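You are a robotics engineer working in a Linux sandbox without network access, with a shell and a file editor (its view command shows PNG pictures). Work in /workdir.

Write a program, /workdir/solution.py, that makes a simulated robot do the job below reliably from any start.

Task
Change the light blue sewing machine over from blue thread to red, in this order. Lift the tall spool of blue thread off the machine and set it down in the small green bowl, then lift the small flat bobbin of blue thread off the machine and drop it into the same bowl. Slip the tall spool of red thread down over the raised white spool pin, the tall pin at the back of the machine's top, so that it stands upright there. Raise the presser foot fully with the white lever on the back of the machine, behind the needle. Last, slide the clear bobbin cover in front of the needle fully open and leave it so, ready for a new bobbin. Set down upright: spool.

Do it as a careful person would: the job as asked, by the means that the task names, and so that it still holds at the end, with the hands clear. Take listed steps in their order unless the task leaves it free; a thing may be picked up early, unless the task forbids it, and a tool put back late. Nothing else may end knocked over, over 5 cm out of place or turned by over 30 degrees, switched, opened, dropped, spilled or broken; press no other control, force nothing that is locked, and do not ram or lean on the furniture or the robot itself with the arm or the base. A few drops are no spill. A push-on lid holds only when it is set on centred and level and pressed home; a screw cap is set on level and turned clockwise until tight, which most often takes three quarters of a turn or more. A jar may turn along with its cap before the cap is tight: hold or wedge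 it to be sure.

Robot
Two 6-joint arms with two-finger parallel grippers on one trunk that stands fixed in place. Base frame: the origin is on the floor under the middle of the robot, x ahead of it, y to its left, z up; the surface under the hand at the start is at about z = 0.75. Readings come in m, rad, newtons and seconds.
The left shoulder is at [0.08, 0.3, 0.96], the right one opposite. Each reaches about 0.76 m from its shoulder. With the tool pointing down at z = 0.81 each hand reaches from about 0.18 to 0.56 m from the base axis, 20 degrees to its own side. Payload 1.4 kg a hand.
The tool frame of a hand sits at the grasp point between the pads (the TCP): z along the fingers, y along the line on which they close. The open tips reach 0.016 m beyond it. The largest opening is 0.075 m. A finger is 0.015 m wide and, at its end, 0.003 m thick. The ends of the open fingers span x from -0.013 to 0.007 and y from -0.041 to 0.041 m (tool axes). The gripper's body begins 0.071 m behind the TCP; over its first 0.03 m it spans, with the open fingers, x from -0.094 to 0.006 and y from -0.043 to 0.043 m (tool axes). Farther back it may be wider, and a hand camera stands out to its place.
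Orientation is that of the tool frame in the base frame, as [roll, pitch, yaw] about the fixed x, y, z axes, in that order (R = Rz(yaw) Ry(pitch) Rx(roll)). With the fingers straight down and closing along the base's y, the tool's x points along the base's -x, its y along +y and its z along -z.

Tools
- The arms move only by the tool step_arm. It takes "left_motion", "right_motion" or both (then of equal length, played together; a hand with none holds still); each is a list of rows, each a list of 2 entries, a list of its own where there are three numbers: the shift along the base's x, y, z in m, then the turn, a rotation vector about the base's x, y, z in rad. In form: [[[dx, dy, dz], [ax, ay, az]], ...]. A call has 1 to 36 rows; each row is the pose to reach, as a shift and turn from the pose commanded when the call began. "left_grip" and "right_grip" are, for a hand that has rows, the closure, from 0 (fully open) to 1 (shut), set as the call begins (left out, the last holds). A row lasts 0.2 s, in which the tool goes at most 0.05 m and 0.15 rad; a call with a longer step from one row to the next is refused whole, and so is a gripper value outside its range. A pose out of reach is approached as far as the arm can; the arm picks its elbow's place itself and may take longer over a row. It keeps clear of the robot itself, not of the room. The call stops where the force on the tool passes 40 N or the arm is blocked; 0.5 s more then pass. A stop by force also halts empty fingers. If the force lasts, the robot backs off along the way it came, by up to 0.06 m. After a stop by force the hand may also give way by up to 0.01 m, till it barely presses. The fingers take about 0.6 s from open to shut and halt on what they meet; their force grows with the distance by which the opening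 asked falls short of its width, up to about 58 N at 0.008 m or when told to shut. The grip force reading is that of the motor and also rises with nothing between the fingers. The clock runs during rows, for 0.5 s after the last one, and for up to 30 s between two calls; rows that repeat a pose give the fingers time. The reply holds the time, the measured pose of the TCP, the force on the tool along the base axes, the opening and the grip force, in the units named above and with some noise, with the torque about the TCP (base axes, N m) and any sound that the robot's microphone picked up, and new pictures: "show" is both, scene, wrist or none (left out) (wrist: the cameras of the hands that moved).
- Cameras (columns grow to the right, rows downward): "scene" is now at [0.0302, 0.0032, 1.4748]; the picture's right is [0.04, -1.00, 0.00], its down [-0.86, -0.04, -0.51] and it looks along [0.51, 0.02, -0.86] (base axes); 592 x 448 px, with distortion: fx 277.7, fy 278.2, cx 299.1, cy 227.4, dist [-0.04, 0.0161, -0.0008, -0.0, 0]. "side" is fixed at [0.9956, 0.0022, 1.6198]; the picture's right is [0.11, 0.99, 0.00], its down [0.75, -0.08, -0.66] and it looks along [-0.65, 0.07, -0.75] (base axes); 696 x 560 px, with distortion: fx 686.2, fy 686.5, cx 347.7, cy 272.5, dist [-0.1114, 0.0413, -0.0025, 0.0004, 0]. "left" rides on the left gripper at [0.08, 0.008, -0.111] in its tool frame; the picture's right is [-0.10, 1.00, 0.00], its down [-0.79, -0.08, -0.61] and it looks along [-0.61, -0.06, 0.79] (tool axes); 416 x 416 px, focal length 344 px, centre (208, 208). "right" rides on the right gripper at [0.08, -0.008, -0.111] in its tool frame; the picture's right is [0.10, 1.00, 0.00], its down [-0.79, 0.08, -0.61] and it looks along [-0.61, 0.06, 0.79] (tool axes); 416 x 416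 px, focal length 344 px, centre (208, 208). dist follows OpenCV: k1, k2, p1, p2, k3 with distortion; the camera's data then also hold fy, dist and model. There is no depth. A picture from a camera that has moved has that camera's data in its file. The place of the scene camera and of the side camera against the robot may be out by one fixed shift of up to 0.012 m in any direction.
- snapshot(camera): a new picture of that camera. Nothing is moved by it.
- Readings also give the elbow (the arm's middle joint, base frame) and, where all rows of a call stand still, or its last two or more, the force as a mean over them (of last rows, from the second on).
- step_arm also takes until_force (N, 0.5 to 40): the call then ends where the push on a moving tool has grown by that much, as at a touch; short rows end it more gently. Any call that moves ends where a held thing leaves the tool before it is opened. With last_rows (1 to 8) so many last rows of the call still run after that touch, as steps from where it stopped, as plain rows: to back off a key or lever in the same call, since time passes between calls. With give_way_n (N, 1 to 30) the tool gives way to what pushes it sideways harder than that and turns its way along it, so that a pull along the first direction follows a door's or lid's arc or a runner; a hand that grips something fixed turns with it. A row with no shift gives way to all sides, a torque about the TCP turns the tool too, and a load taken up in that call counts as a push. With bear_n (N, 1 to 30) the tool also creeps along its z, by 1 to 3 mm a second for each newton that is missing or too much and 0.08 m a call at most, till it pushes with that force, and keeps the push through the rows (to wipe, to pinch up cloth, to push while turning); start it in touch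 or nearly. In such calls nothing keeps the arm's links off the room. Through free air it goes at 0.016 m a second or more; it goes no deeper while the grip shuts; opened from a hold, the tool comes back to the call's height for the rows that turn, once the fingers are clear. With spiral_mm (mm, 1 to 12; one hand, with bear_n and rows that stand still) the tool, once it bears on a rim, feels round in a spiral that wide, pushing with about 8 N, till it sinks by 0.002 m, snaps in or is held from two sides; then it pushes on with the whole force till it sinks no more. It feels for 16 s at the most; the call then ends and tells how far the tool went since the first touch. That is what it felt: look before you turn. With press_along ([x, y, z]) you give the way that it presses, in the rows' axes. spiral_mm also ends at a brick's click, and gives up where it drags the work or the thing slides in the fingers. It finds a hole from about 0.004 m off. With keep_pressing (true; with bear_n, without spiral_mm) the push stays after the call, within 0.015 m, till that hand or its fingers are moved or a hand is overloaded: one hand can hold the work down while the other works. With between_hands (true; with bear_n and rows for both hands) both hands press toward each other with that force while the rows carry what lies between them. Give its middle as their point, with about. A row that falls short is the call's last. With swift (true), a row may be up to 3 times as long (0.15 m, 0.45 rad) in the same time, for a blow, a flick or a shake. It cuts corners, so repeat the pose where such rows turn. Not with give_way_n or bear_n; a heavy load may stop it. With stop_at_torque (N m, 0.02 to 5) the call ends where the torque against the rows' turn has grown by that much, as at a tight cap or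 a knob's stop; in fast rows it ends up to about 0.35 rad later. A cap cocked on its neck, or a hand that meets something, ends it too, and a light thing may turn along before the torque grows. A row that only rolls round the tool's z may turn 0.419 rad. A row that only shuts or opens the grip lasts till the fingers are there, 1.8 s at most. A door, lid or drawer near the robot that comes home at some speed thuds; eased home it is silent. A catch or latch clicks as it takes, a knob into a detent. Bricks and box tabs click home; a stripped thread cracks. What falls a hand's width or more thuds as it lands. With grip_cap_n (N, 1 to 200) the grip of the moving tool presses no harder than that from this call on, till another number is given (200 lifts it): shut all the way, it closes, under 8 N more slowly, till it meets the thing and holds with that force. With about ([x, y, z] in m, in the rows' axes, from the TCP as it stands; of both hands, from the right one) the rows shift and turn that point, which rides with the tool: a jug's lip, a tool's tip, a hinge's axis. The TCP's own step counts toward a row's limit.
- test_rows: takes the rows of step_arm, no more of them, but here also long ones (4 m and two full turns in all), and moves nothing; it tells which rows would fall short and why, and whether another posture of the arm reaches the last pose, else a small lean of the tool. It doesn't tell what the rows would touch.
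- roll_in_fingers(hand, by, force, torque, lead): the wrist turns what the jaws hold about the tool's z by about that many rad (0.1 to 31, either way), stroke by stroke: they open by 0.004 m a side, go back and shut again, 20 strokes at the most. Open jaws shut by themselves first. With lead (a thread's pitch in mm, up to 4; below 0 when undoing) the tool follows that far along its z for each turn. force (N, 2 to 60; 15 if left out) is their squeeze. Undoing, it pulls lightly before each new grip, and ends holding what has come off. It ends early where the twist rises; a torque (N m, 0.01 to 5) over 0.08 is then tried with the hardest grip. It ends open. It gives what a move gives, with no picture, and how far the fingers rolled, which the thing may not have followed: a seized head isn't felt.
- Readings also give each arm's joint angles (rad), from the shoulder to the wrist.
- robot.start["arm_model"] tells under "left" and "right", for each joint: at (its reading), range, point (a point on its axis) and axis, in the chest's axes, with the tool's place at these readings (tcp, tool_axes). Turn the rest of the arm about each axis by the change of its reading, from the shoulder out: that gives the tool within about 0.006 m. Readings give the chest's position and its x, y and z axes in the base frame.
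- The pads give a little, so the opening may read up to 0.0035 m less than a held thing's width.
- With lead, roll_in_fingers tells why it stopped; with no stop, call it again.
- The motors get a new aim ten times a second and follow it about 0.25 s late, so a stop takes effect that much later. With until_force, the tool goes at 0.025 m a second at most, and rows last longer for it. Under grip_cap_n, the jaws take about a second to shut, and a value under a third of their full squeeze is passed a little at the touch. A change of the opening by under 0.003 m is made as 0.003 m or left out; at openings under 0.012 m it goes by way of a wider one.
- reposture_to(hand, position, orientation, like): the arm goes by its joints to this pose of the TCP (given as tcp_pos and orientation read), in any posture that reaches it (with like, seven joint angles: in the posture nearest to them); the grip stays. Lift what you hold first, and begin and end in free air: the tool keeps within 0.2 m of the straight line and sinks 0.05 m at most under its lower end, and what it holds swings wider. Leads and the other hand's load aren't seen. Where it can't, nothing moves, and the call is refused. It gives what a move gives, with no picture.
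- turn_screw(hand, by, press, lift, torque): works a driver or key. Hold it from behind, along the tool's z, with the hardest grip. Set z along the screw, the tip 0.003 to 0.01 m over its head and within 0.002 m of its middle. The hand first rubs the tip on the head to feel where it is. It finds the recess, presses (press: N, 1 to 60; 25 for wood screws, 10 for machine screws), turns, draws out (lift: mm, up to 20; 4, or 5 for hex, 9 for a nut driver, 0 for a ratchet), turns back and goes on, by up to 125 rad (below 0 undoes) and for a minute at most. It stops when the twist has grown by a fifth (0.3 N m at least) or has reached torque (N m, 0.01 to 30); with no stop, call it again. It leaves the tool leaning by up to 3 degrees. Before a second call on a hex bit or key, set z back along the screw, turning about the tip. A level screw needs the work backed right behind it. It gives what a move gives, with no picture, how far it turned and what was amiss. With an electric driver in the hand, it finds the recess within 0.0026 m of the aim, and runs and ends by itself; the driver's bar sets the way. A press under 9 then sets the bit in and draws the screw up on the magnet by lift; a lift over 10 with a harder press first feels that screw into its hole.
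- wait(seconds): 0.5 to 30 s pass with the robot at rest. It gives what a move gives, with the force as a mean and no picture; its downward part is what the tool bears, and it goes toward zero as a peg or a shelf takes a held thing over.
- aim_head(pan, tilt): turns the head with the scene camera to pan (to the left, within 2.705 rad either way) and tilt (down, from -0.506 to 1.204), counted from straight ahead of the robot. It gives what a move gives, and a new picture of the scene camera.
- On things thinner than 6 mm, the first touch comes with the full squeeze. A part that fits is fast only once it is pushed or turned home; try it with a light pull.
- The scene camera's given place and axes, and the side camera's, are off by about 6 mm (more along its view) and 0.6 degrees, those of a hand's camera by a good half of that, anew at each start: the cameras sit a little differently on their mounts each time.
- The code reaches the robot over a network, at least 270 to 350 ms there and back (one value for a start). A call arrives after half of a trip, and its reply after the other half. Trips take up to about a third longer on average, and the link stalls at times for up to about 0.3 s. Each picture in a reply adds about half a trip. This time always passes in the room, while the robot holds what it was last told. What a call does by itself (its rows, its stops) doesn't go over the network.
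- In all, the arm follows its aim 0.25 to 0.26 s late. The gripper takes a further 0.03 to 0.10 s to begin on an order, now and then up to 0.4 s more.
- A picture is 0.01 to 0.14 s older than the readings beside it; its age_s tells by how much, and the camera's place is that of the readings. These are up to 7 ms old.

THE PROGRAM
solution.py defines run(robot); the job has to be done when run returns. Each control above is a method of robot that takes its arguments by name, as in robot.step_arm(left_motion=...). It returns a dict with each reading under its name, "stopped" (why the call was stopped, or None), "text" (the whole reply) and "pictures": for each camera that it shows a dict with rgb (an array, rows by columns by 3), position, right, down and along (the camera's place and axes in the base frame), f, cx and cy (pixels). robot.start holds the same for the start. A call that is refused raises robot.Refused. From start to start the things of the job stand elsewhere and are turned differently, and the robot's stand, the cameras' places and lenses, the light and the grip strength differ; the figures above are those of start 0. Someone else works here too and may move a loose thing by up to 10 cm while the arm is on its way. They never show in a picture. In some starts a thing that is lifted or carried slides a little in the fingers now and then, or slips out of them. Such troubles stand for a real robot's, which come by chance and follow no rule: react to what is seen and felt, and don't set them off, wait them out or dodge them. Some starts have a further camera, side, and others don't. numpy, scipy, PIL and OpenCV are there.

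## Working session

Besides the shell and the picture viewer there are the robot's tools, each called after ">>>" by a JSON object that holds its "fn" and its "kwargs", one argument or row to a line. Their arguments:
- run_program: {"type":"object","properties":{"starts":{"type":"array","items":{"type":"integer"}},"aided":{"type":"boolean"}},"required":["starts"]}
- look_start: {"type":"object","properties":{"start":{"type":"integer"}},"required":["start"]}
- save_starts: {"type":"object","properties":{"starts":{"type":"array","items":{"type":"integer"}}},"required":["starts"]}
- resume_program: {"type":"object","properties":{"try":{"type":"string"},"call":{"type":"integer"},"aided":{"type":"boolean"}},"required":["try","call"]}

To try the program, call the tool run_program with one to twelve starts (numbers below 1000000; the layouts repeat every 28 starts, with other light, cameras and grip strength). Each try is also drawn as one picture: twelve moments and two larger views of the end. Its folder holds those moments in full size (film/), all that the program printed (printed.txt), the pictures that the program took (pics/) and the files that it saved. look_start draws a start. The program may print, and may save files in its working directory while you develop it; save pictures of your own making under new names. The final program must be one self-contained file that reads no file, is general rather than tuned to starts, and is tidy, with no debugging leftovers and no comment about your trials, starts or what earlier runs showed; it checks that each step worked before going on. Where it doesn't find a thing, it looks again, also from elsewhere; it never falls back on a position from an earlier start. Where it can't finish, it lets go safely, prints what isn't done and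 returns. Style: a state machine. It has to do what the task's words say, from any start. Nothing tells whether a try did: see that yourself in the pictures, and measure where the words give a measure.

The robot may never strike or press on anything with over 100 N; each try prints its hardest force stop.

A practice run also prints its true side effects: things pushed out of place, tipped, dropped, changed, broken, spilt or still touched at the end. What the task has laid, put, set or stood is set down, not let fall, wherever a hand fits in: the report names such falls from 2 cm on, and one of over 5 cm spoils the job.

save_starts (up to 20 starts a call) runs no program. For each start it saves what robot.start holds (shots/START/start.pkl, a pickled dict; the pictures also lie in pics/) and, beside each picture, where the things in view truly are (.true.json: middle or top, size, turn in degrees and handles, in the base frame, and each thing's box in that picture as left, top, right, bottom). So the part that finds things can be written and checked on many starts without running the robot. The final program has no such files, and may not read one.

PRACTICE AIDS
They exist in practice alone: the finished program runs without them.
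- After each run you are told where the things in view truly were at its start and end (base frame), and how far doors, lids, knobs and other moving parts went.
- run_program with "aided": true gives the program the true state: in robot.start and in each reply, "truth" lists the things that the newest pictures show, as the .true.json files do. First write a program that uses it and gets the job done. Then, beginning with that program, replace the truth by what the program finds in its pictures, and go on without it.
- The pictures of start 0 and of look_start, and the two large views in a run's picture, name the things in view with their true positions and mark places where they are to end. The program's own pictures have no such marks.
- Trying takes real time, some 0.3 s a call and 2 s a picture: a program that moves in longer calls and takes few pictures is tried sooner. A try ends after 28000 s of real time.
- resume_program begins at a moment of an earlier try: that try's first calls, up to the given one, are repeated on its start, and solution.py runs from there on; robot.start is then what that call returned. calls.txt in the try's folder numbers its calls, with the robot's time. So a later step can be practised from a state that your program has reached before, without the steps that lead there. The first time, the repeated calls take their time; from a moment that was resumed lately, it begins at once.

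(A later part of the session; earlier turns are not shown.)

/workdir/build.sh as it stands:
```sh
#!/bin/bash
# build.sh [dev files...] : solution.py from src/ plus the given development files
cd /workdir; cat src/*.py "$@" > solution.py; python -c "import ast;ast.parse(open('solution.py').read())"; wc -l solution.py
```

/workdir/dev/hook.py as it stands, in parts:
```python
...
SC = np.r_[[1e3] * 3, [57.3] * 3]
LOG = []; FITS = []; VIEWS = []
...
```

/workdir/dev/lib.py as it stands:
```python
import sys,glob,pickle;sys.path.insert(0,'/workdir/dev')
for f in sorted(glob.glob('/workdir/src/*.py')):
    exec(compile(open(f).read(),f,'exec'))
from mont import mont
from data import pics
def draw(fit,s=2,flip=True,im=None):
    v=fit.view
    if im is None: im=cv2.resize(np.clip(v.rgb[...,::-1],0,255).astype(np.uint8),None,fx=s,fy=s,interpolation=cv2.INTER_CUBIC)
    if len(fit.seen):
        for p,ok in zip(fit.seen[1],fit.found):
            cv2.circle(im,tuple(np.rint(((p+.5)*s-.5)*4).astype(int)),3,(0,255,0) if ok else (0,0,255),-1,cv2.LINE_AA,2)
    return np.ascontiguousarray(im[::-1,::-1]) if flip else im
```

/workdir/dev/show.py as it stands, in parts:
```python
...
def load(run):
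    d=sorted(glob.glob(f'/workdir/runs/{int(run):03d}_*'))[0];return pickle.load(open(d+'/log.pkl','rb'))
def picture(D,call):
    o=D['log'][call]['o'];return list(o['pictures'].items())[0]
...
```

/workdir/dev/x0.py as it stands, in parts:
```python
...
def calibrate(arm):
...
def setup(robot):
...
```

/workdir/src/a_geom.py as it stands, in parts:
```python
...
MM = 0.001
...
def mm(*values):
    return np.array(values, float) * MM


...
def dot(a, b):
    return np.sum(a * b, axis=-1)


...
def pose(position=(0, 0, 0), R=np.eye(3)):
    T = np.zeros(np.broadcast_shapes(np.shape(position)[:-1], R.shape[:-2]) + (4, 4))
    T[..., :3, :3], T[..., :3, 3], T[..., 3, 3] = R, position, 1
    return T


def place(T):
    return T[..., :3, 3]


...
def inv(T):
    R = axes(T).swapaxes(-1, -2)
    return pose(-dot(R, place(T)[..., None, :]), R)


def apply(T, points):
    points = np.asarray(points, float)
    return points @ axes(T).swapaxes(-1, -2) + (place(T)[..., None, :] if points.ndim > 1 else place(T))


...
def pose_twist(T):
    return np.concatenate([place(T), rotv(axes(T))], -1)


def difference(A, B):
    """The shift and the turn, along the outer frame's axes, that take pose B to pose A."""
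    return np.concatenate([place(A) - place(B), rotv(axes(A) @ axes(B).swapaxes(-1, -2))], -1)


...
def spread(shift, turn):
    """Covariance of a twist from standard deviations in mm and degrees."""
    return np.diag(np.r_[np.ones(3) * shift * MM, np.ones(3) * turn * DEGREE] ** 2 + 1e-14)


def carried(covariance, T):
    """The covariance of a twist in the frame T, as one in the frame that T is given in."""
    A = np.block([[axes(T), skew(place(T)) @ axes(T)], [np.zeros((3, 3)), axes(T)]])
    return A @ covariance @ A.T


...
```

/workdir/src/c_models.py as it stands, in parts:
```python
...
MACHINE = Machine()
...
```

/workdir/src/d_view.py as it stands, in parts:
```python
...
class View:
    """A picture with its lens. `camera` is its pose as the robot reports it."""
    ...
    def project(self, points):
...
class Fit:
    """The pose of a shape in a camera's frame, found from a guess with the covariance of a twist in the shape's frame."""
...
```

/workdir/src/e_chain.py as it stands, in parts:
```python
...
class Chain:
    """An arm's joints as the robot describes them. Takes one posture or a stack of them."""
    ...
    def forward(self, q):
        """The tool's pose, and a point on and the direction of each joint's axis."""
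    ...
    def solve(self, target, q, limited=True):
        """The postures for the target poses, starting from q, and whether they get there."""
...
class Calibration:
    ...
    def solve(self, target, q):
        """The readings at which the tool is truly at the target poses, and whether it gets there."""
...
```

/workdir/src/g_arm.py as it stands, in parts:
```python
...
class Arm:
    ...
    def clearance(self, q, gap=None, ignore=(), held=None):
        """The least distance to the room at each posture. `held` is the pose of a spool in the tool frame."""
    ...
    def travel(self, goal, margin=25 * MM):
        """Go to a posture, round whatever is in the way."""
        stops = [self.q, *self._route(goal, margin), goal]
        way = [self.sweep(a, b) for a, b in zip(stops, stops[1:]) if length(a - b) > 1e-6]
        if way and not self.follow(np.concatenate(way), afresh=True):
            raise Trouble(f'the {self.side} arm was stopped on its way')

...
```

View /tmp/m.png

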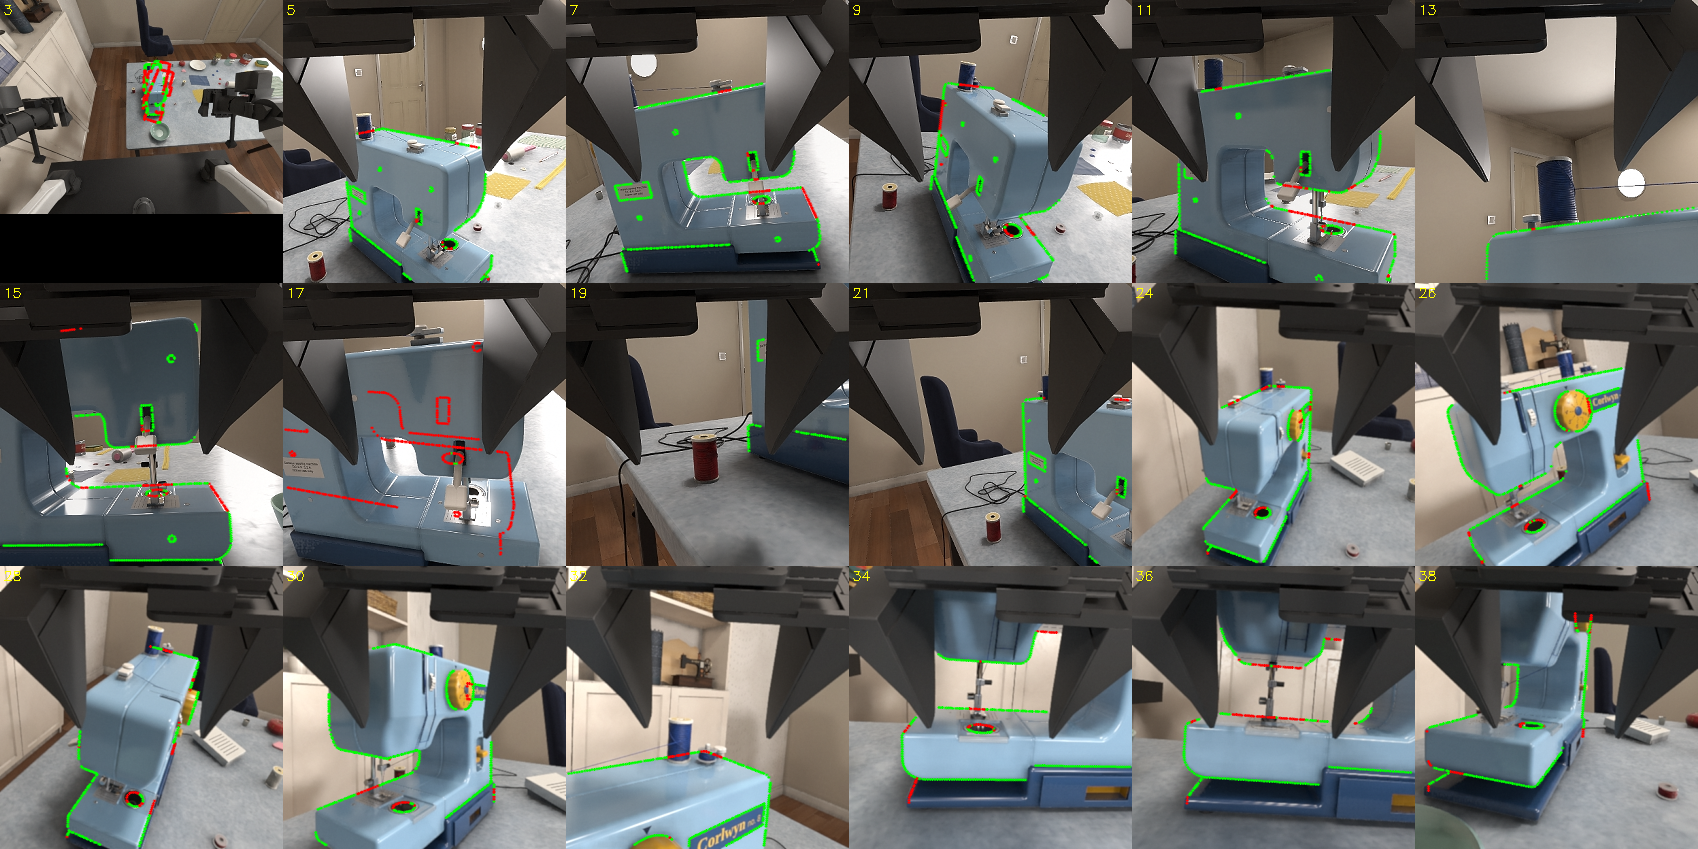

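```bash
cd /workdir/dev; cat > /tmp/t.py <<'EOF'
from show import *
np.set_printoptions(linewidth=200, suppress=True, precision=3)
D=load(7)
for c in (15,16,17,18,19):
    o=D['log'][c]['o']
    print(c,o['left_tcp_pos'],o['left_orientation'],o['left_joint angles'],o['left_contact_force'])
f=[f for f in D['fits'] if f['call']==17][0]
print(pose_twist(inv(f['guess'])@f['pose']))
print(np.sqrt(np.diag(f['cov'])))
c,p=picture(D,17)
print({k:v for k,v in p.items() if k!='rgb'})
v=View(p)
fit=Fit(v,MACHINE,f['guess'],f['cov']*100)
print(fit.count,fit.share,pose_twist(inv(f['guess'])@fit.pose))
print(D['log'][17]['o']['text'])
V=[v for v in D['views'] if v['call']==17][0]
print(V['camera'],inv(f['guess']),inv(fit.pose))
EOF
python < /tmp/t.py
```

```text
15 [0.5071, 0.0176, 0.8762] [-2.979, 0.841, 1.874] [0.396, 0.771, 0.0, 1.302, 0.579, 0.841, -0.754] [-5.0, 2.0, -0.5]
16 [0.5018, 0.0142, 0.9067] [-3.038, 0.416, 1.971] [0.518, 1.044, 0.0, 0.552, 1.272, 1.239, -0.63] [-9.6, 5.3, -2.8]
17 [0.5043, 0.0127, 0.9003] [-3.037, 0.416, 1.971] [0.518, 1.07, 0.0, 0.527, 1.272, 1.239, -0.63] [10.7, -6.2, 2.0]
18 [0.5902, 0.0796, 0.795] [-3.134, 0.642, 2.721] [0.387, 0.946, 0.0, 1.276, 0.278, 1.545, -0.026] [-9.6, 3.3, 1.9]
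19 [0.5916, 0.0791, 0.7967] [-3.135, 0.647, 2.721] [0.387, 0.946, 0.0, 1.271, 0.278, 1.545, -0.026] [-7.8, 2.1, 1.5]
[-0.001  0.001 -0.002  0.003  0.    -0.   ]
[0.002 0.002 0.002 0.007 0.006 0.007]
{'position': array([0.476, 0.128, 0.968]), 'right': array([ 0.963,  0.263, -0.055]), 'down': array([ 0.17 , -0.44 ,  0.882]), 'along': array([ 0.208, -0.859, -0.469]), 'f': 343.8, 'cx': 208.0, 'cy': 208.0, 'age_s': 0.032}
383 0.7599206349206349 [-0.031  0.019 -0.048  0.054  0.093  0.003]
time: 40.4
left_tcp_pos: [0.5043, 0.0127, 0.9003]
left_orientation: [-3.037, 0.416, 1.971]
left_contact_force: [10.7, -6.2, 2.0]
left_mean force: [12.53, -6.16, 1.55]
left_moment: [0.0, 0.09, -0.05]
left_finger_gap: 0.075
left_grasp_force: 0.1
left_joint angles: [0.518, 1.07, 0.0, 0.527, 1.272, 1.239, -0.63]
left_elbow: [0.2789, 0.175, 1.0869]
right_tcp_pos: [0.2796, -0.2976, 1.0498]
right_orientation: [3.138, 0.704, -3.14]
right_contact_force: [0.0, 0.5, 1.4]
right_mean force: [0.5, -0.25, 0.63]
right_moment: [-0.04, -0.02, 0.0]
right_finger_gap: 0.075
right_grasp_force: 0.0
right_joint angles: [0.012, -0.642, 0.0, 2.087, 0.991, 1.574, 0.009]
right_elbow: [-0.078, -0.302, 1.172]
left joints allow a turn about the tool's z of: [1.396, -0.349]
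chest position: [0.0, 0.0002, 0.96]
chest axes: [[1.0, 0.0, 0.0], [0.0, 1.0, 0.0], [0.0, 0.0, 1.0]]
head pan, tilt: [-0.082, 0.99]
[[ 0.965  0.08   0.248 -0.184]
 [ 0.26  -0.383 -0.886  0.195]
 [ 0.024  0.92  -0.391  0.213]
 [ 0.     0.     0.     1.   ]] [[ 0.965  0.08   0.248 -0.184]
 [ 0.26  -0.383 -0.886  0.195]
 [ 0.024  0.92  -0.391  0.213]
 [ 0.     0.     0.     1.   ]] [[ 0.96  -0.007  0.279 -0.175]
 [ 0.26  -0.333 -0.906  0.19 ]
 [ 0.1    0.943 -0.318  0.235]
 [ 0.     0.     0.     1.   ]]
```

```bash
cd /workdir/dev; cat > /tmp/t.py <<'EOF'
from show import *
np.set_printoptions(linewidth=200, suppress=True, precision=3)
D=load(7)
st=D['log'][0]['o']
ch=Chain(st['arm_model']['left'], pose(st['chest position'], np.transpose(st['chest axes'])))
print(ch.points,ch.ways,ch.rest,ch.low,ch.high)
M=pose_twist
f=[f for f in D['fits'] if f['call']==17][0]
c,p=picture(D,17);v=View(p)
fit=Fit(v,MACHINE,f['guess'],f['cov']*100)
V=[v for v in D['views'] if v['call']==17][0]
true=inv(V['mount']@fit.pose)
d=difference(true,V['tool']);print(d)
tool,pts,ways=ch.forward(V['q'])
J=np.concatenate([np.cross(ways, place(tool) - pts), ways], -1)
print('joint',np.degrees(np.linalg.solve(J.T,d)))
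for V in D['views']:
    if V['side']=='left':
        tool,pts,ways=ch.forward(V['q'])
        com=apply(tool,mm(-30,0,-130))
        print(V['call'],V['q'],'lever of hand about j4,j5,j6',[round(float(dot(np.cross(com-pts[j],[0,0,-1]),ways[j]))*1000) for j in (3,4,5)])
cv2.imwrite('/tmp/m.png',draw(fit,2))
EOF
python < /tmp/t.py
```

```text
[[0.06  0.3   0.919]
 [0.08  0.3   0.96 ]
 [0.199 0.299 1.196]
 [0.443 0.298 1.13 ]
 [0.483 0.298 1.056]
 [0.443 0.298 1.021]] [[ 0.     0.    -1.   ]
 [ 0.005  1.     0.   ]
 [ 0.005  1.     0.   ]
 [ 0.005  1.     0.   ]
 [ 1.    -0.005  0.007]
 [-0.007 -0.005  1.   ]] [ 0.005  0.468  1.607  1.059  1.576 -0.005] [-2.533 -1.486  0.44  -1.486  0.085 -2.009] [2.969 2.009 3.004 1.486 3.057 2.009]
[ 0.013 -0.008  0.032 -0.054 -0.093 -0.003]
joint [ 0.035 -2.953 -0.944 -2.226 -0.081 -0.109]
5 [ 0.594  0.192  1.456  0.963  1.466 -0.086] lever of hand about j4,j5,j6 [44, 2, -1]
7 [ 0.327  0.661  1.14   0.911  1.063 -0.873] lever of hand about j4,j5,j6 [38, 8, 0]
9 [0.658 0.407 1.31  0.984 1.536 0.388] lever of hand about j4,j5,j6 [35, 6, -3]
11 [ 0.45   0.478  1.701  0.259  1.188 -0.239] lever of hand about j4,j5,j6 [60, 8, -2]
13 [ 0.472  0.895  0.904  0.169  1.271 -0.075] lever of hand about j4,j5,j6 [95, 4, -1]
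15 [ 0.393  0.771  1.302  0.58   0.84  -0.755] lever of hand about j4,j5,j6 [41, 15, -2]
17 [ 0.515  1.067  0.531  1.269  1.237 -0.629] lever of hand about j4,j5,j6 [19, 4, -1]
19 [ 0.391  0.947  1.269  0.279  1.545 -0.026] lever of hand about j4,j5,j6 [55, 0, 0]
21 [0.428 0.242 1.6   0.712 1.631 0.067] lever of hand about j4,j5,j6 [49, -1, 0]
```

View /tmp/m.png

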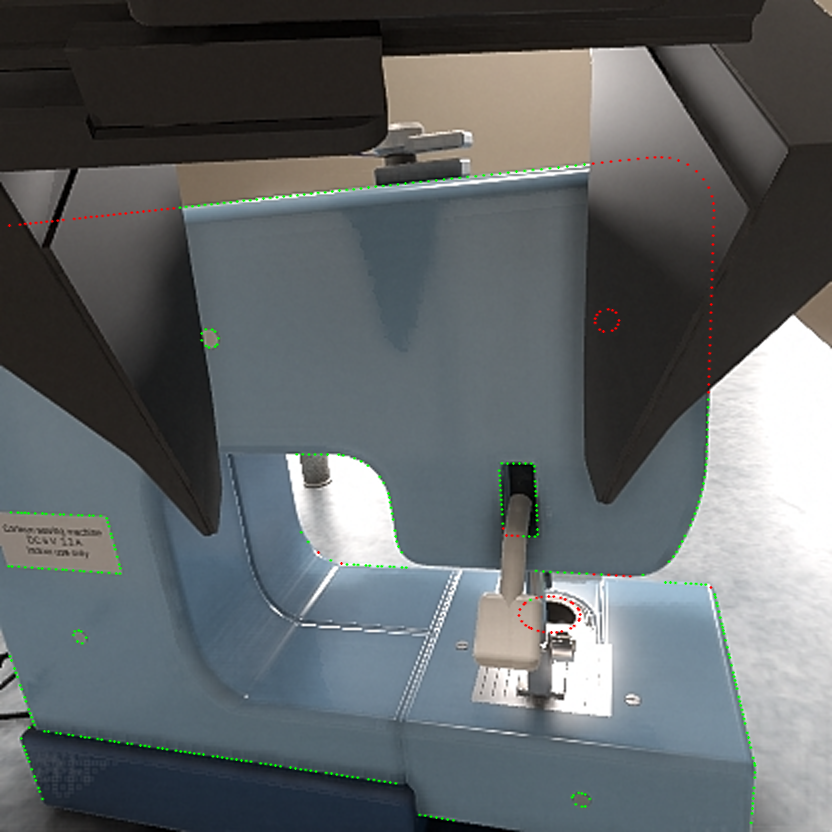

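```bash
cd /workdir; ls runs/007_start26 runs/007_start26/film; cat > dev/x2.py <<'EOF'
def probe(arm, q=None, tag=''):
    if q is not None:
        q = np.array(q)
        c = arm.clearance(q) / MM
        if c < 20: print('skip', q, c); return
        arm.travel(q)
    view = arm.picture()
    fit = Fit(view, MACHINE, inv(view.camera), carried(spread(15, 3.5), arm.tool))
    d = difference(inv(arm.camera @ fit.pose), arm.tool)
    print('#%d' % (len(LOG) - 1), tag, 'q', np.array2string(arm.q, precision=2), 'at', place(arm.tool) * 1e3, 'p%.0f' % -np.degrees(np.arcsin(arm.tool[2, 2])), fit.count, '%.2f' % fit.share, 'off', d * SC, 'F', arm.force)

def run(robot):
    (L, R), room = setup(robot)
    calibrate(L)
    for j2, j3, j4 in ((0.7, 1.0, 1.0), (0.8, 0.8, 1.15), (0.85, 0.7, 1.27), (0.9, 0.62, 1.27), (0.95, 0.53, 1.27), (1.0, 0.53, 1.27), (1.0, 0.53, 1.1), (1.0, 0.53, 0.9), (1.0, 0.8, 0.9),
                       (0.7, 1.1, 1.3), (0.6, 1.3, 1.3), (0.5, 1.55, 1.05), (0.77, 1.3, 0.58), (1.067, 0.531, 1.269)):
        probe(L, (0.4 if j2 < 1.05 else 0.515, j2, j3, j4, 1.15, -0.63))
    probe(L, tag='again')
    robot.wait(seconds=2); probe(L, tag='again')
    robot.snapshot(camera='scene')
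EOF
./build.sh dev/x0.py dev/x2.py dev/hook.py
```

```text
runs/007_start26:
calls.txt
film
film.png
log.pkl
pics
printed.txt
solution.py

runs/007_start26/film:
00_0s.png
01_5s.png
02_11s.png
03_17s.png
04_30s.png
05_36s.png
06_50s.png
07_55s.png
08_66s.png
09_73s.png
10_88s.png
11_89s.png
1100 solution.py
```

>>> {"fn": "run_program", "kwargs": {
  "starts": [26],
  "aided": true
}}

```text
start 26: the program ran to its end; ended at 97 s after 43 calls; force stops 0; side effects: none; picture: runs/008_start26/film.png
truly, at the start (base frame, m): thread spool middle [0.65, -0.083, 1.008], turned 0.0 degrees; small bowl middle [0.316, -0.128, 0.773], turned -114.0 degrees; wound bobbin middle [0.67, -0.106, 0.996], turned 0.0 degrees; thread spool middle [0.673, 0.024, 0.772], turned 31.0 degrees; spool pin seat top [0.65, -0.083, 0.986], turned 0.0 degrees; presser foot lever middle [0.501, -0.041, 0.885], turned to -0.0 degrees (shut 0.0, open 55.0); bobbin cover middle [0.503, -0.141, 0.816], slid to 0.0 (shut 0.0, open 0.034); wound bobbin middle [0.535, -0.28, 0.756], turned 0.0 degrees; empty bobbin middle [0.545, -0.4, 0.756], turned 0.0 degrees; stitch dial middle [0.574, -0.17, 0.947], turned to 40.0 degrees (shut 0.0, open 280.0); presser foot middle [0.5, -0.088, 0.843], slid to -0.0 (shut 0.0, open 0.008); sewing machine middle [0.573, -0.113, 0.875], turned 0.0 degrees; dotted cotton patch middle [0.602, -0.536, 0.751], its own corners [[0.539, -0.624, 0.751], [0.667, -0.618, 0.751], [0.662, -0.451, 0.751], [0.535, -0.458, 0.752]], 100% lying open; power switch middle [0.713, -0.141, 0.853], slid to -0.0 (shut 0.0, open 0.01); thread spool middle [0.725, -0.39, 0.772], turned 0.0 degrees; pedal plug middle [0.718, -0.135, 0.809], turned 90.0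 degrees
truly, at the end (base frame, m): thread spool middle [0.65, -0.083, 1.008], turned 0.0 degrees; small bowl middle [0.316, -0.128, 0.773], turned -114.0 degrees; wound bobbin middle [0.67, -0.106, 0.996], turned 0.0 degrees; thread spool middle [0.673, 0.024, 0.772], turned 31.0 degrees; spool pin seat top [0.65, -0.083, 0.986], turned 0.0 degrees; presser foot lever middle [0.501, -0.041, 0.885], turned to -0.0 degrees (shut 0.0, open 55.0); bobbin cover middle [0.503, -0.141, 0.816], slid to 0.0 (shut 0.0, open 0.034); presser foot middle [0.5, -0.088, 0.843], slid to -0.0 (shut 0.0, open 0.008); needle bar middle [0.502, -0.101, 0.873], slid to 0.0003 (shut 0.0, open 0.022); sewing machine middle [0.573, -0.113, 0.875], turned 0.0 degrees; tension dial middle [0.517, -0.154, 0.954], turned to 80.0 degrees (shut 0.0, open 160.0); stitch dial middle [0.574, -0.17, 0.947], turned to 40.0 degrees (shut 0.0, open 280.0); accessory drawer middle [0.615, -0.135, 0.767], slid to 0.0 (shut 0.0, open 0.06); reverse lever middle [0.655, -0.163, 0.851], slid to -0.0 (shut 0.0, open 0.012); handwheel middle [0.72, -0.113, 0.94], turned to -0.0 degrees (shut 0.0, open 360.0); power plug middle [0.72, -0.093, 0.802], turned 90.0 degrees
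truly, parts that move: presser foot lever turns from 0 (shut) to 55 (open) degrees: -0 at the start, -0 to -0 on the way, -0 at the end; bobbin cover slides from 0 (shut) to 34 (open) mm: 0 at the start, 0 to 0 on the way, 0 at the end; stitch dial turns from 0 (shut) to 280 (open) degrees: 40 at the start, 40 to 40 on the way, 40 at the end; presser foot slides from 0 (shut) to 8 (open) mm: -0 at the start, -0 to -0 on the way, -0 at the end; power switch slides from 0 (shut) to 10 (open) mm: -0 at the start, -0 to -0 on the way, -0 at the end; handwheel turns from 0 (shut) to 360 (open) degrees: -0 at the start, -0 to -0 on the way, -0 at the end; needle bar slides from 0 (shut) to 22 (open) mm: 0.3 at the start, 0.3 to 0.3 on the way, 0.3 at the end; tension dial turns from 0 (shut) to 160 (open) degrees: 80 at the start, 80 to 80 on the way, 80 at the end
.4   80.9  254.7] h-42 p58
view 0.0 -1.0 0.0
  #11 left fit 351 0.83 ok moved [ 0.4  0.1  0.7 -0.1  0.1  0.1] at [-177.1  113.2  167.2] h-55 p39
left offsets [ 0.5  0.2 -0.5 -6.6 -0.3 -0.4] [-1.6 -4.8  1.   0.2  0.1 -0.1] [-0.1 -0.7  0.1  0.1  0.1  0. ]
#13  q [ 0.4   0.7   0.99  1.01  1.15 -0.63] at [-142.3  135.8  225.2] p51 381 0.87 off [ 0.  -0.2 -0.2  0.   0.  -0.1] F [-1.  -0.3  0.3]
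#15  q [ 0.4   0.8   0.8   1.15  1.15 -0.63] at [-139.7  135.   223.4] p53 368 0.86 off [-1.   0.3 -0.8  0.1 -0.  -0.1] F [ 5.  -2.2  2.2]
#17  q [ 0.4   0.85  0.68  1.28  1.15 -0.63] at [-148.6  138.9  225.9] p56 338 0.88 off [-2.4  1.  -2.   0.  -0.  -0.2] F [ 4.3 -0.9  1.9]
#19  q [ 0.4   0.91  0.62  1.27  1.15 -0.63] at [-136.1  132.8  219.9] p54 362 0.88 off [-4.6  1.5 -2.9  0.2  0.  -0.2] F [ 6.8 -2.7  2.3]
#21  q [ 0.4   0.96  0.53  1.27  1.15 -0.63] at [-125.5  127.7  218.1] p53 392 0.89 off [-7.8  2.8 -4.6  0.1  0.  -0.1] F [ 8.2 -2.9  3.4]
#23  q [ 0.4   1.01  0.52  1.27  1.15 -0.63] at [-123.2  127.7  193.2] p55 338 0.84 off [-10.2   3.9  -5.1   0.1   0.   -0.2] F [ 7.2 -3.4  2.7]
#25  q [ 0.4   0.98  0.56  1.09  1.15 -0.63] at [-92.7 113.  214.1] p48 353 0.86 off [-9.   3.5 -4.7  0.1  0.1 -0.1] F [-1.6  0.3 -0.8]
#27  q [ 0.4   1.    0.53  0.9   1.15 -0.63] at [-53.2  97.2 240. ] p38 227 0.92 off [-11.    3.7  -5.4   0.1   0.1  -0.3] F [ 2.1 -0.4  2.1]
#29  q [ 0.4   1.    0.83  0.89  1.15 -0.63] at [-99.2 117.1 127.7] p52 240 0.91 off [-4.4  1.7 -1.4  0.1  0.2 -0.2] F [-10.3   4.   -2.1]
#31  q [ 0.4   0.7   1.11  1.3   1.15 -0.63] at [-229.3  173.9  176.3] p64 206 0.84 off [ 1.3 -0.1 -0.7 -0.  -0.4 -0.1] F [ 0.4 -0.3 -0.4]
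#33  q [ 0.4   0.6   1.3   1.3   1.15 -0.63] at [-269.4  190.3  169. ] p66 164 0.81 off [ 0.2  0.8 -0.9 -0.4 -0.6  0. ] F [ 4.8 -0.9  0.4]
#35  q [ 0.4   0.51  1.55  1.05  1.15 -0.63] at [-274.   190.3  144.4] p64 148 0.75 off [ 2.3 -0.8  0.2 -0.  -0.3 -0.3] F [ 5.  -1.4 -0.2]
#37  q [ 0.4   0.77  1.29  0.59  1.15 -0.62] at [-127.9  127.2  123.5] p49 283 0.85 off [-1.3 -1.9  0.6 -0.  -0.  -0.2] F [-5.1  3.   1.1]
#39  q [ 0.51  1.1   0.51  1.29  1.14 -0.63] at [-161.4   74.1  147.7] p58 333 0.86 off [13.  -8.  32.5 -3.1 -5.6 -0.2] F [10.  -5.   0.6]
#40 again q [ 0.51  1.1   0.51  1.29  1.14 -0.63] at [-162.4   74.5  145.5] p59 236 0.75 off [-9.9  6.  -4.1  0.3  0.  -0.3] F [ 9.9 -5.5  1.5]
#42 again q [ 0.51  1.1   0.51  1.29  1.14 -0.63] at [-162.5   74.6  145.7] p59 247 0.77 off [-10.1   5.8  -4.1   0.3   0.   -0.3] F [10.1 -4.8  0.5]
```

```bash
cd /workdir/dev; python show.py 8 37,39,40,42 1.0; cat ../runs/008_start26/calls.txt | tail -8
```

```text
[37, 39, 40, 42]
36 78.7 s step_arm
37 79.7 s step_arm
38 84.1 s step_arm
39 85.2 s step_arm
40 88.2 s step_arm
41 93.2 s wait
42 94.2 s step_arm
43 96.5 s snapshot
```

View /tmp/m.png

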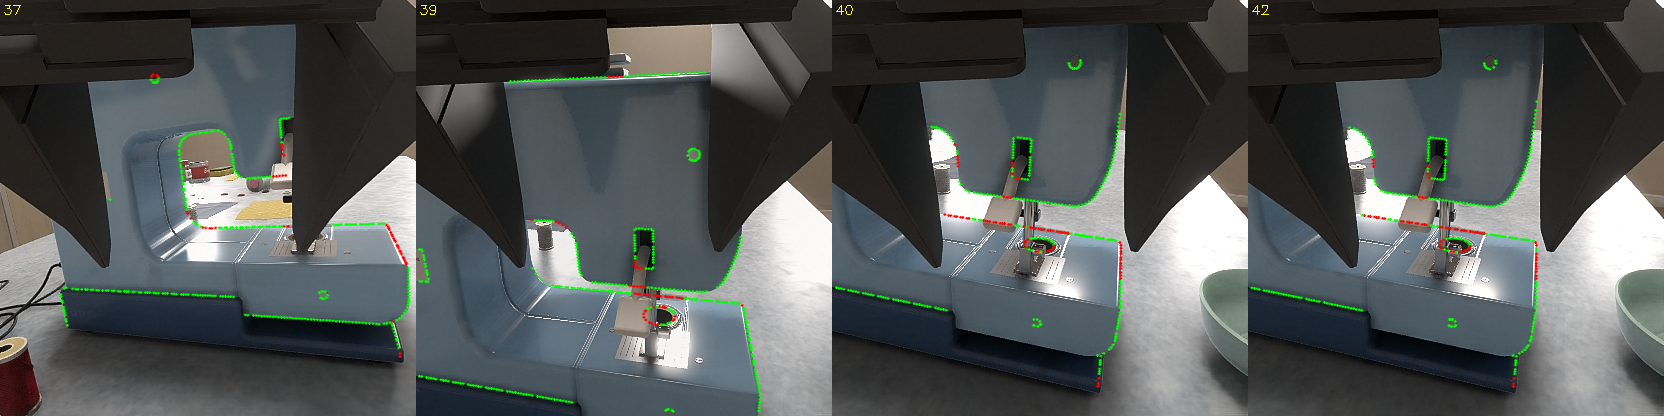

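```bash
cd /workdir/dev; cat > /tmp/t.py <<'EOF'
from show import *
np.set_printoptions(linewidth=200, suppress=True, precision=3)
D=load(8)
st=D['log'][0]['o']
ch=Chain(st['arm_model']['left'], pose(st['chest position'], np.transpose(st['chest axes'])))
for c in (37,38,39,40,41,42):
    o=D['log'][c]['o']
    print(c,o['time'],o['left_tcp_pos'],o['left_orientation'],o['left_joint angles'],o['left_elbow'],o['left_contact_force'], [p['age_s'] for p in o.get('pictures',{}).values()])
c,p=picture(D,43);v=View(p)
q=np.array(D['log'][42]['o']['left_joint angles'])[ch.used]
im=cv2.resize(p['rgb'][...,::-1],None,fx=2.5,fy=2.5,interpolation=cv2.INTER_CUBIC)
for qq,sh,col in ((q,0,(0,255,0)),(q+np.radians([.5,.2,-.5,-6.6,0,0]),mm(-28,0,0),(0,0,255))):
    tool,pts,ways=ch.forward(qq)
    P=v.project(apply(inv(v.camera),np.r_[pts,[place(tool)]]+sh))*2.5
    cv2.polylines(im,[np.int32(P)],False,col,1,cv2.LINE_AA)
    for x in P: cv2.circle(im,tuple(np.int32(x)),4,col,-1)
cv2.imwrite('/tmp/m.png',im)
print(list(st['pictures']))
EOF
python < /tmp/t.py; ls ../runs/008_start26/film
```

```text
37 79.7 [0.5276, 0.0509, 0.8605] [-3.117, 0.635, 2.016] [0.405, 0.771, 0.0, 1.297, 0.583, 1.148, -0.621] [0.2469, 0.2199, 1.149] [-5.1, 3.0, 1.1] [0.054]
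38 84.1 [0.492, 0.0027, 0.8942] [-2.934, 0.44, 1.989] [0.517, 1.096, 0.0, 0.508, 1.3, 1.143, -0.632] [0.282, 0.1741, 1.081] [5.4, -2.5, 1.6] []
39 85.2 [0.4942, 0.0011, 0.8916] [-2.939, 0.447, 1.986] [0.517, 1.101, 0.0, 0.51, 1.286, 1.145, -0.632] [0.282, 0.174, 1.079] [10.0, -5.0, 0.6] [0.046]
40 88.2 [0.4934, 0.0018, 0.8896] [-2.934, 0.442, 1.988] [0.517, 1.101, 0.0, 0.517, 1.286, 1.143, -0.632] [0.282, 0.174, 1.079] [9.9, -5.5, 1.5] [0.036]
41 93.2 [0.4932, 0.0017, 0.8897] [-2.934, 0.442, 1.988] [0.517, 1.101, 0.0, 0.518, 1.285, 1.145, -0.632] [0.282, 0.1741, 1.08] [9.3, -5.1, 0.9] []
42 94.2 [0.4932, 0.0017, 0.8898] [-2.934, 0.442, 1.988] [0.517, 1.101, 0.0, 0.518, 1.285, 1.145, -0.632] [0.282, 0.1741, 1.08] [10.1, -4.8, 0.5] [0.027]
['scene', 'right', 'left', 'side']
00_0s.png
01_6s.png
02_11s.png
03_22s.png
04_36s.png
05_41s.png
06_53s.png
07_61s.png
08_71s.png
09_84s.png
10_93s.png
11_97s.png
```

View /tmp/m.png

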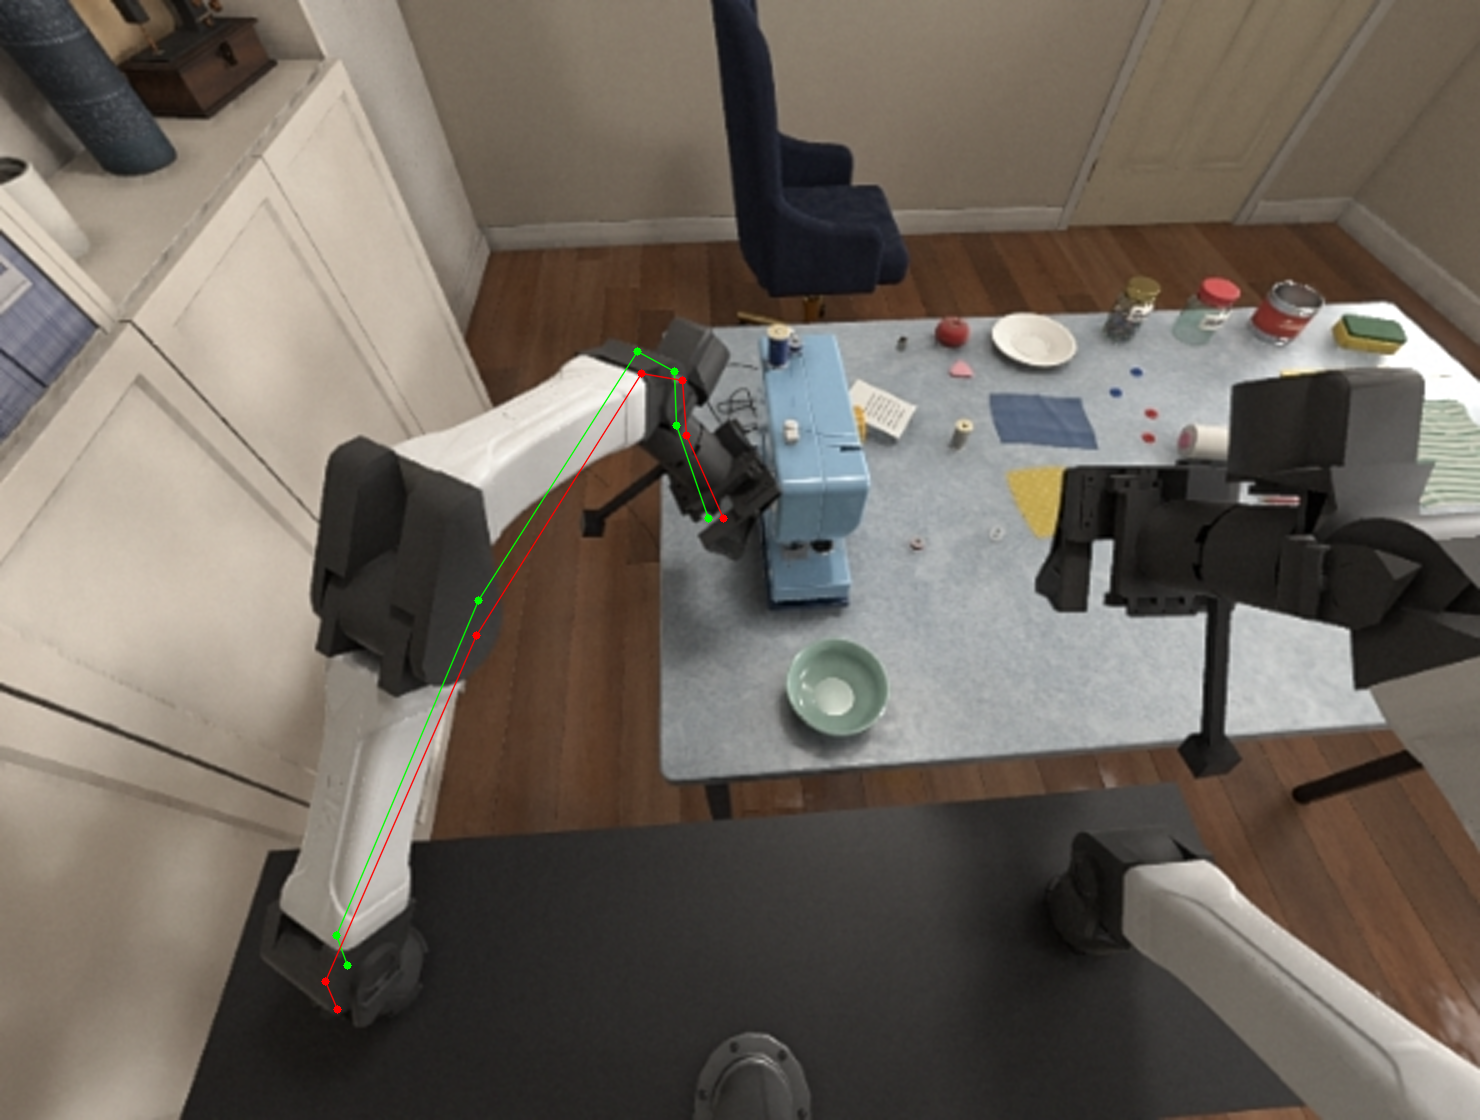

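```bash
cd /workdir/dev; cat > /tmp/t.py <<'EOF'
from show import *
np.set_printoptions(linewidth=200, suppress=True, precision=2)
M=pose((0.65,-0.083,0.75))
for run in (7,8):
  D=load(run)
  st=D['log'][0]['o']
  for side in ('left','right'):
    ch=Chain(st['arm_model'][side], pose(st['chest position'], np.transpose(st['chest axes'])))
    ms=[v['mount'] for v in D['views'] if v['side']==side]
    if not ms: continue
    for f in D['fits']:
        if 'body' not in f['names'] or f['size']!=416: continue
        c,p=picture(D,f['call'])
        if c!=side: continue
        P=f['pose']
        if f['share']<.5: P=Fit(View(p),MACHINE,f['guess'],f['cov']*100).pose
        o=D['log'][f['call']]['o']
        rd=pose(o[side+'_tcp_pos'],Rotation.from_euler('xyz',o[side+'_orientation']).as_matrix())
        qr=np.array(o[side+'_joint angles'])[ch.used]
        true=M@inv(ms[0]@P)
        qt,ok=ch.solve(true,qr+[0,0,.2,0,0,0],limited=False)
        print(run,side[0],f['call'],'q',qr,'dq deg',np.degrees(qt-qr).round(1),'true-read',(difference(true,rd)*np.r_[[1e3]*3,[57.3]*3]).round(1),'fk-read',(difference(ch.forward(qr)[0],rd)[:3]*1e3).round(1))
EOF
python < /tmp/t.py
```

```text
7 l 5 q [ 0.6   0.19  1.45  0.96  1.47 -0.09] dq deg [ 2.4 -5.6  5.8 -7.2  1.3  1.7] true-read [ -7.1 -12.6  14.1  -3.8  -5.6  -0.3] fk-read [ 0.2 -0.3 -0.2]
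7 l 7 q [ 0.33  0.66  1.14  0.91  1.06 -0.87] dq deg [  1.1  -7.5  11.5 -11.    0.4   0.5] true-read [-6.  -7.4 12.3 -2.1 -6.5 -0.6] fk-read [-0.3 -0.2 -0.1]
7 l 9 q [0.66 0.41 1.31 0.98 1.54 0.39] dq deg [ 2.4 -5.6  7.  -8.1  1.   1.7] true-read [ -8.3 -14.7  12.2  -4.2  -5.2  -0.4] fk-read [0.  0.3 0.3]
7 l 11 q [ 0.45  0.48  1.7   0.26  1.19 -0.24] dq deg [ 1.6 -5.7  7.7 -9.   1.   0.7] true-read [-9.3 -8.9 18.2 -2.9 -6.1 -0.6] fk-read [-0.1 -0.2  0.7]
7 l 13 q [ 0.47  0.9   0.9   0.17  1.27 -0.07] dq deg [  1.1  -8.4  14.4 -12.8   0.8   0.1] true-read [-17.5  -3.5  25.5  -2.9  -5.9  -0.4] fk-read [-0.3  0.  -0.1]
7 l 15 q [ 0.4   0.77  1.3   0.58  0.84 -0.75] dq deg [  1.1  -6.7  10.8 -11.3   0.7   0.6] true-read [-7.7 -6.2 13.3 -2.4 -6.4 -0.3] fk-read [ 0.2 -0.2  0.3]
7 l 17 q [ 0.52  1.07  0.53  1.27  1.24 -0.63] dq deg [  1.4 -15.4  22.4 -20.3   0.4   0.9] true-read [  7.7 -18.4  39.1  -6.4 -11.2  -0.5] fk-read [ 0.   0.2 -0.4]
7 l 19 q [ 0.39  0.95  1.27  0.28  1.54 -0.03] dq deg [  1.4  -6.4  11.4 -11.7   0.2   0.6] true-read [ -8.3 -10.3  17.3  -2.8  -6.1  -0.7] fk-read [ 0.2  1.  -0.2]
7 l 21 q [0.43 0.24 1.6  0.71 1.63 0.07] dq deg [ 1.5 -6.1  6.6 -7.2  0.5  0.9] true-read [-6.  -9.1 15.9 -3.1 -6.  -0.6] fk-read [ 0.1 -0.3 -0.1]
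7 r 24 q [ 0.2  -0.23  1.87  0.97  1.45 -0.1 ] dq deg [-0.1 -1.7  1.4 -1.2  0.2  3.2] true-read [-2.3  1.1  2.4  1.7 -0.9 -2.9] fk-read [0.  0.2 0.4]
7 r 26 q [-0.14  0.41  1.48  1.01  0.87 -0.83] dq deg [-0.6 -2.   2.5 -1.9 -0.5  2.8] true-read [-4.8 -1.5  2.9  1.   0.3 -2.5] fk-read [-0.  -0.1  0.1]
7 r 28 q [0.52 0.2  1.43 1.17 1.8  0.17] dq deg [ 0.7 -1.1  1.1 -1.1  0.6  3.8] true-read [-2.2  4.6  1.5  1.6 -1.3 -3.2] fk-read [-0.   0.   0.3]
7 r 30 q [ 0.05 -0.06  2.31  0.1   1.13 -0.34] dq deg [-0.6 -2.1  1.5 -0.4 -0.6  2.4] true-read [-5.4 -0.6  4.7  1.9  0.  -1.5] fk-read [0.7 0.2 0.4]
7 r 32 q [ 0.12  0.77  0.62  1.06  1.09 -0.55] dq deg [-0.3 -3.3  5.5 -3.6 -0.2  3.2] true-read [-4.1 -0.9  3.7  1.8  0.4 -2.3] fk-read [-0.2  0.4 -0.3]
7 r 34 q [ 0.05  0.68  1.49  0.81  0.9  -1.33] dq deg [-0.7 -1.5  2.1 -1.7 -0.3  2.3] true-read [-3.4 -4.1  2.2  0.6  0.5 -2.4] fk-read [-0.5 -0.1 -0.7]
7 r 36 q [ 0.01  0.76  1.49  0.8   0.71 -1.46] dq deg [-0.4 -1.6  2.4 -1.7 -0.1  2.3] true-read [-4.1 -2.9  2.4  0.3  0.8 -2. ] fk-read [0.2 0.1 0.1]
7 r 38 q [ 0.36  0.15  2.41 -0.16  1.7   0.08] dq deg [-0.  -2.5  2.4 -1.4  0.1  3.1] true-read [-6.5  0.2  4.4  2.6 -0.9 -2.2] fk-read [-0.8  0.1 -0.8]
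8 l 5 q [ 0.6   0.2   1.45  0.97  1.46 -0.09] dq deg [ 2.5 -5.5  5.9 -7.2  1.4  1.7] true-read [ -7.5 -12.8  13.7  -3.8  -5.6  -0.4] fk-read [-0.1 -0.1  0.5]
8 l 7 q [ 0.33  0.66  1.15  0.91  1.06 -0.87] dq deg [  1.1  -7.5  11.4 -10.9   0.4   0.4] true-read [-6.1 -7.3 12.1 -2.  -6.5 -0.6] fk-read [-0.1  0.   0. ]
8 l 9 q [0.66 0.41 1.31 0.99 1.54 0.39] dq deg [ 2.3 -5.6  7.1 -8.3  0.9  1.7] true-read [ -7.8 -14.5  11.8  -4.2  -5.2  -0.3] fk-read [-0.2  0.4 -0.1]
8 l 11 q [ 0.45  0.48  1.71  0.26  1.18 -0.24] dq deg [ 1.7 -5.7  7.7 -9.   0.9  0.7] true-read [-9.3 -9.2 18.2 -2.8 -6.1 -0.6] fk-read [ 0.   0.2 -0.1]
8 l 13 q [ 0.4   0.7   0.98  1.01  1.16 -0.63] dq deg [  1.4  -8.   12.8 -11.6   0.5   0.6] true-read [-6.6 -9.6 11.7 -2.5 -6.2 -0.7] fk-read [ 0.  -0.2  0.6]
8 l 15 q [ 0.4   0.8   0.8   1.15  1.15 -0.63] dq deg [  1.4  -9.8  16.3 -13.5   0.5   0.6] true-read [-7.3 -9.2  9.4 -2.5 -6.3 -0.7] fk-read [-0.1 -0.  -0.3]
8 l 17 q [ 0.4   0.85  0.69  1.28  1.15 -0.63] dq deg [  1.2 -11.5  20.  -15.4   0.3   0.6] true-read [-7.6 -7.2  6.5 -2.6 -6.3 -0.6] fk-read [0.4 0.6 0. ]
8 l 19 q [ 0.4   0.91  0.62  1.27  1.15 -0.63] dq deg [  1.1 -13.   23.1 -17.    0.5   0.6] true-read [-9.4 -5.5  6.3 -2.5 -6.2 -0.5] fk-read [ 0.1  0.4 -0.1]
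8 l 21 q [ 0.4   0.96  0.54  1.27  1.15 -0.63] dq deg [  1.1 -15.4  28.1 -19.6   0.5   0.6] true-read [-12.8  -4.    5.3  -2.6  -6.2  -0.4] fk-read [-0.3 -0.1 -0.1]
8 l 23 q [ 0.4   1.01  0.52  1.27  1.15 -0.63] dq deg [  1.1 -16.5  30.6 -21.    0.4   0.6] true-read [-14.9  -3.    3.7  -2.6  -6.2  -0.5] fk-read [-0.1  0.3  0. ]
8 l 25 q [ 0.4   0.98  0.56  1.09  1.15 -0.63] dq deg [  1.2 -15.3  28.1 -19.6   0.5   0.5] true-read [-15.8  -3.8   8.6  -2.5  -6.2  -0.5] fk-read [0.4 0.5 0.3]
8 l 27 q [ 0.4   1.    0.53  0.9   1.15 -0.63] dq deg [  1.3 -16.5  30.4 -20.5   0.7   0.2] true-read [-20.8  -3.4  12.8  -2.3  -6.2  -0.8] fk-read [-0.   0.   0.1]
8 l 29 q [ 0.4   1.    0.83  0.89  1.15 -0.63] dq deg [  1.3 -10.3  18.6 -15.    0.4   0.5] true-read [-10.9  -7.4   9.5  -2.5  -6.1  -0.8] fk-read [ 0.3  0.6 -0. ]
8 l 31 q [ 0.39  0.7   1.11  1.3   1.15 -0.63] dq deg [  1.4  -7.7  12.1 -12.    0.2   1. ] true-read [-3.4 -9.6 -0.1 -2.7 -6.6 -0.5] fk-read [-0.1  0.2 -0.1]
8 l 33 q [ 0.4   0.6   1.3   1.3   1.15 -0.63] dq deg [  1.2  -7.5  11.2 -11.6  -0.2   1. ] true-read [-3.8 -7.2 -2.8 -3.2 -6.8 -0.2] fk-read [0.1 0.5 0.2]
8 l 35 q [ 0.4   0.51  1.54  1.05  1.15 -0.63] dq deg [ 1.4 -5.9  8.2 -9.8  0.2  0.9] true-read [-1.3 -9.   1.2 -2.8 -6.5 -0.5] fk-read [-0.   0.5  0.2]
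8 l 37 q [ 0.41  0.77  1.3   0.58  1.15 -0.62] dq deg [  1.3  -6.6  10.6 -11.    0.6   0.6] true-read [-6.8 -8.6 13.7 -2.6 -6.3 -0.5] fk-read [-0.4  0.2 -0.4]
8 l 39 q [ 0.52  1.1   0.51  1.29  1.15 -0.63] dq deg [  1.4 -16.2  24.1 -21.4   0.5   1. ] true-read [  7.4 -18.   38.6  -6.5 -11.5  -0.4] fk-read [0.2 0.3 0.3]
8 l 40 q [ 0.52  1.1   0.52  1.29  1.14 -0.63] dq deg [  1.4 -16.1  30.6 -21.4   0.5   0.8] true-read [-15.6  -4.3   1.8  -3.1  -5.8  -0.6] fk-read [-0.3  0.   0.5]
8 l 42 q [ 0.52  1.1   0.52  1.28  1.15 -0.63] dq deg [  1.4 -16.2  30.6 -21.4   0.4   0.8] true-read [-15.8  -4.3   1.7  -3.1  -5.8  -0.5] fk-read [ 0.1  0.4 -0.1]
```

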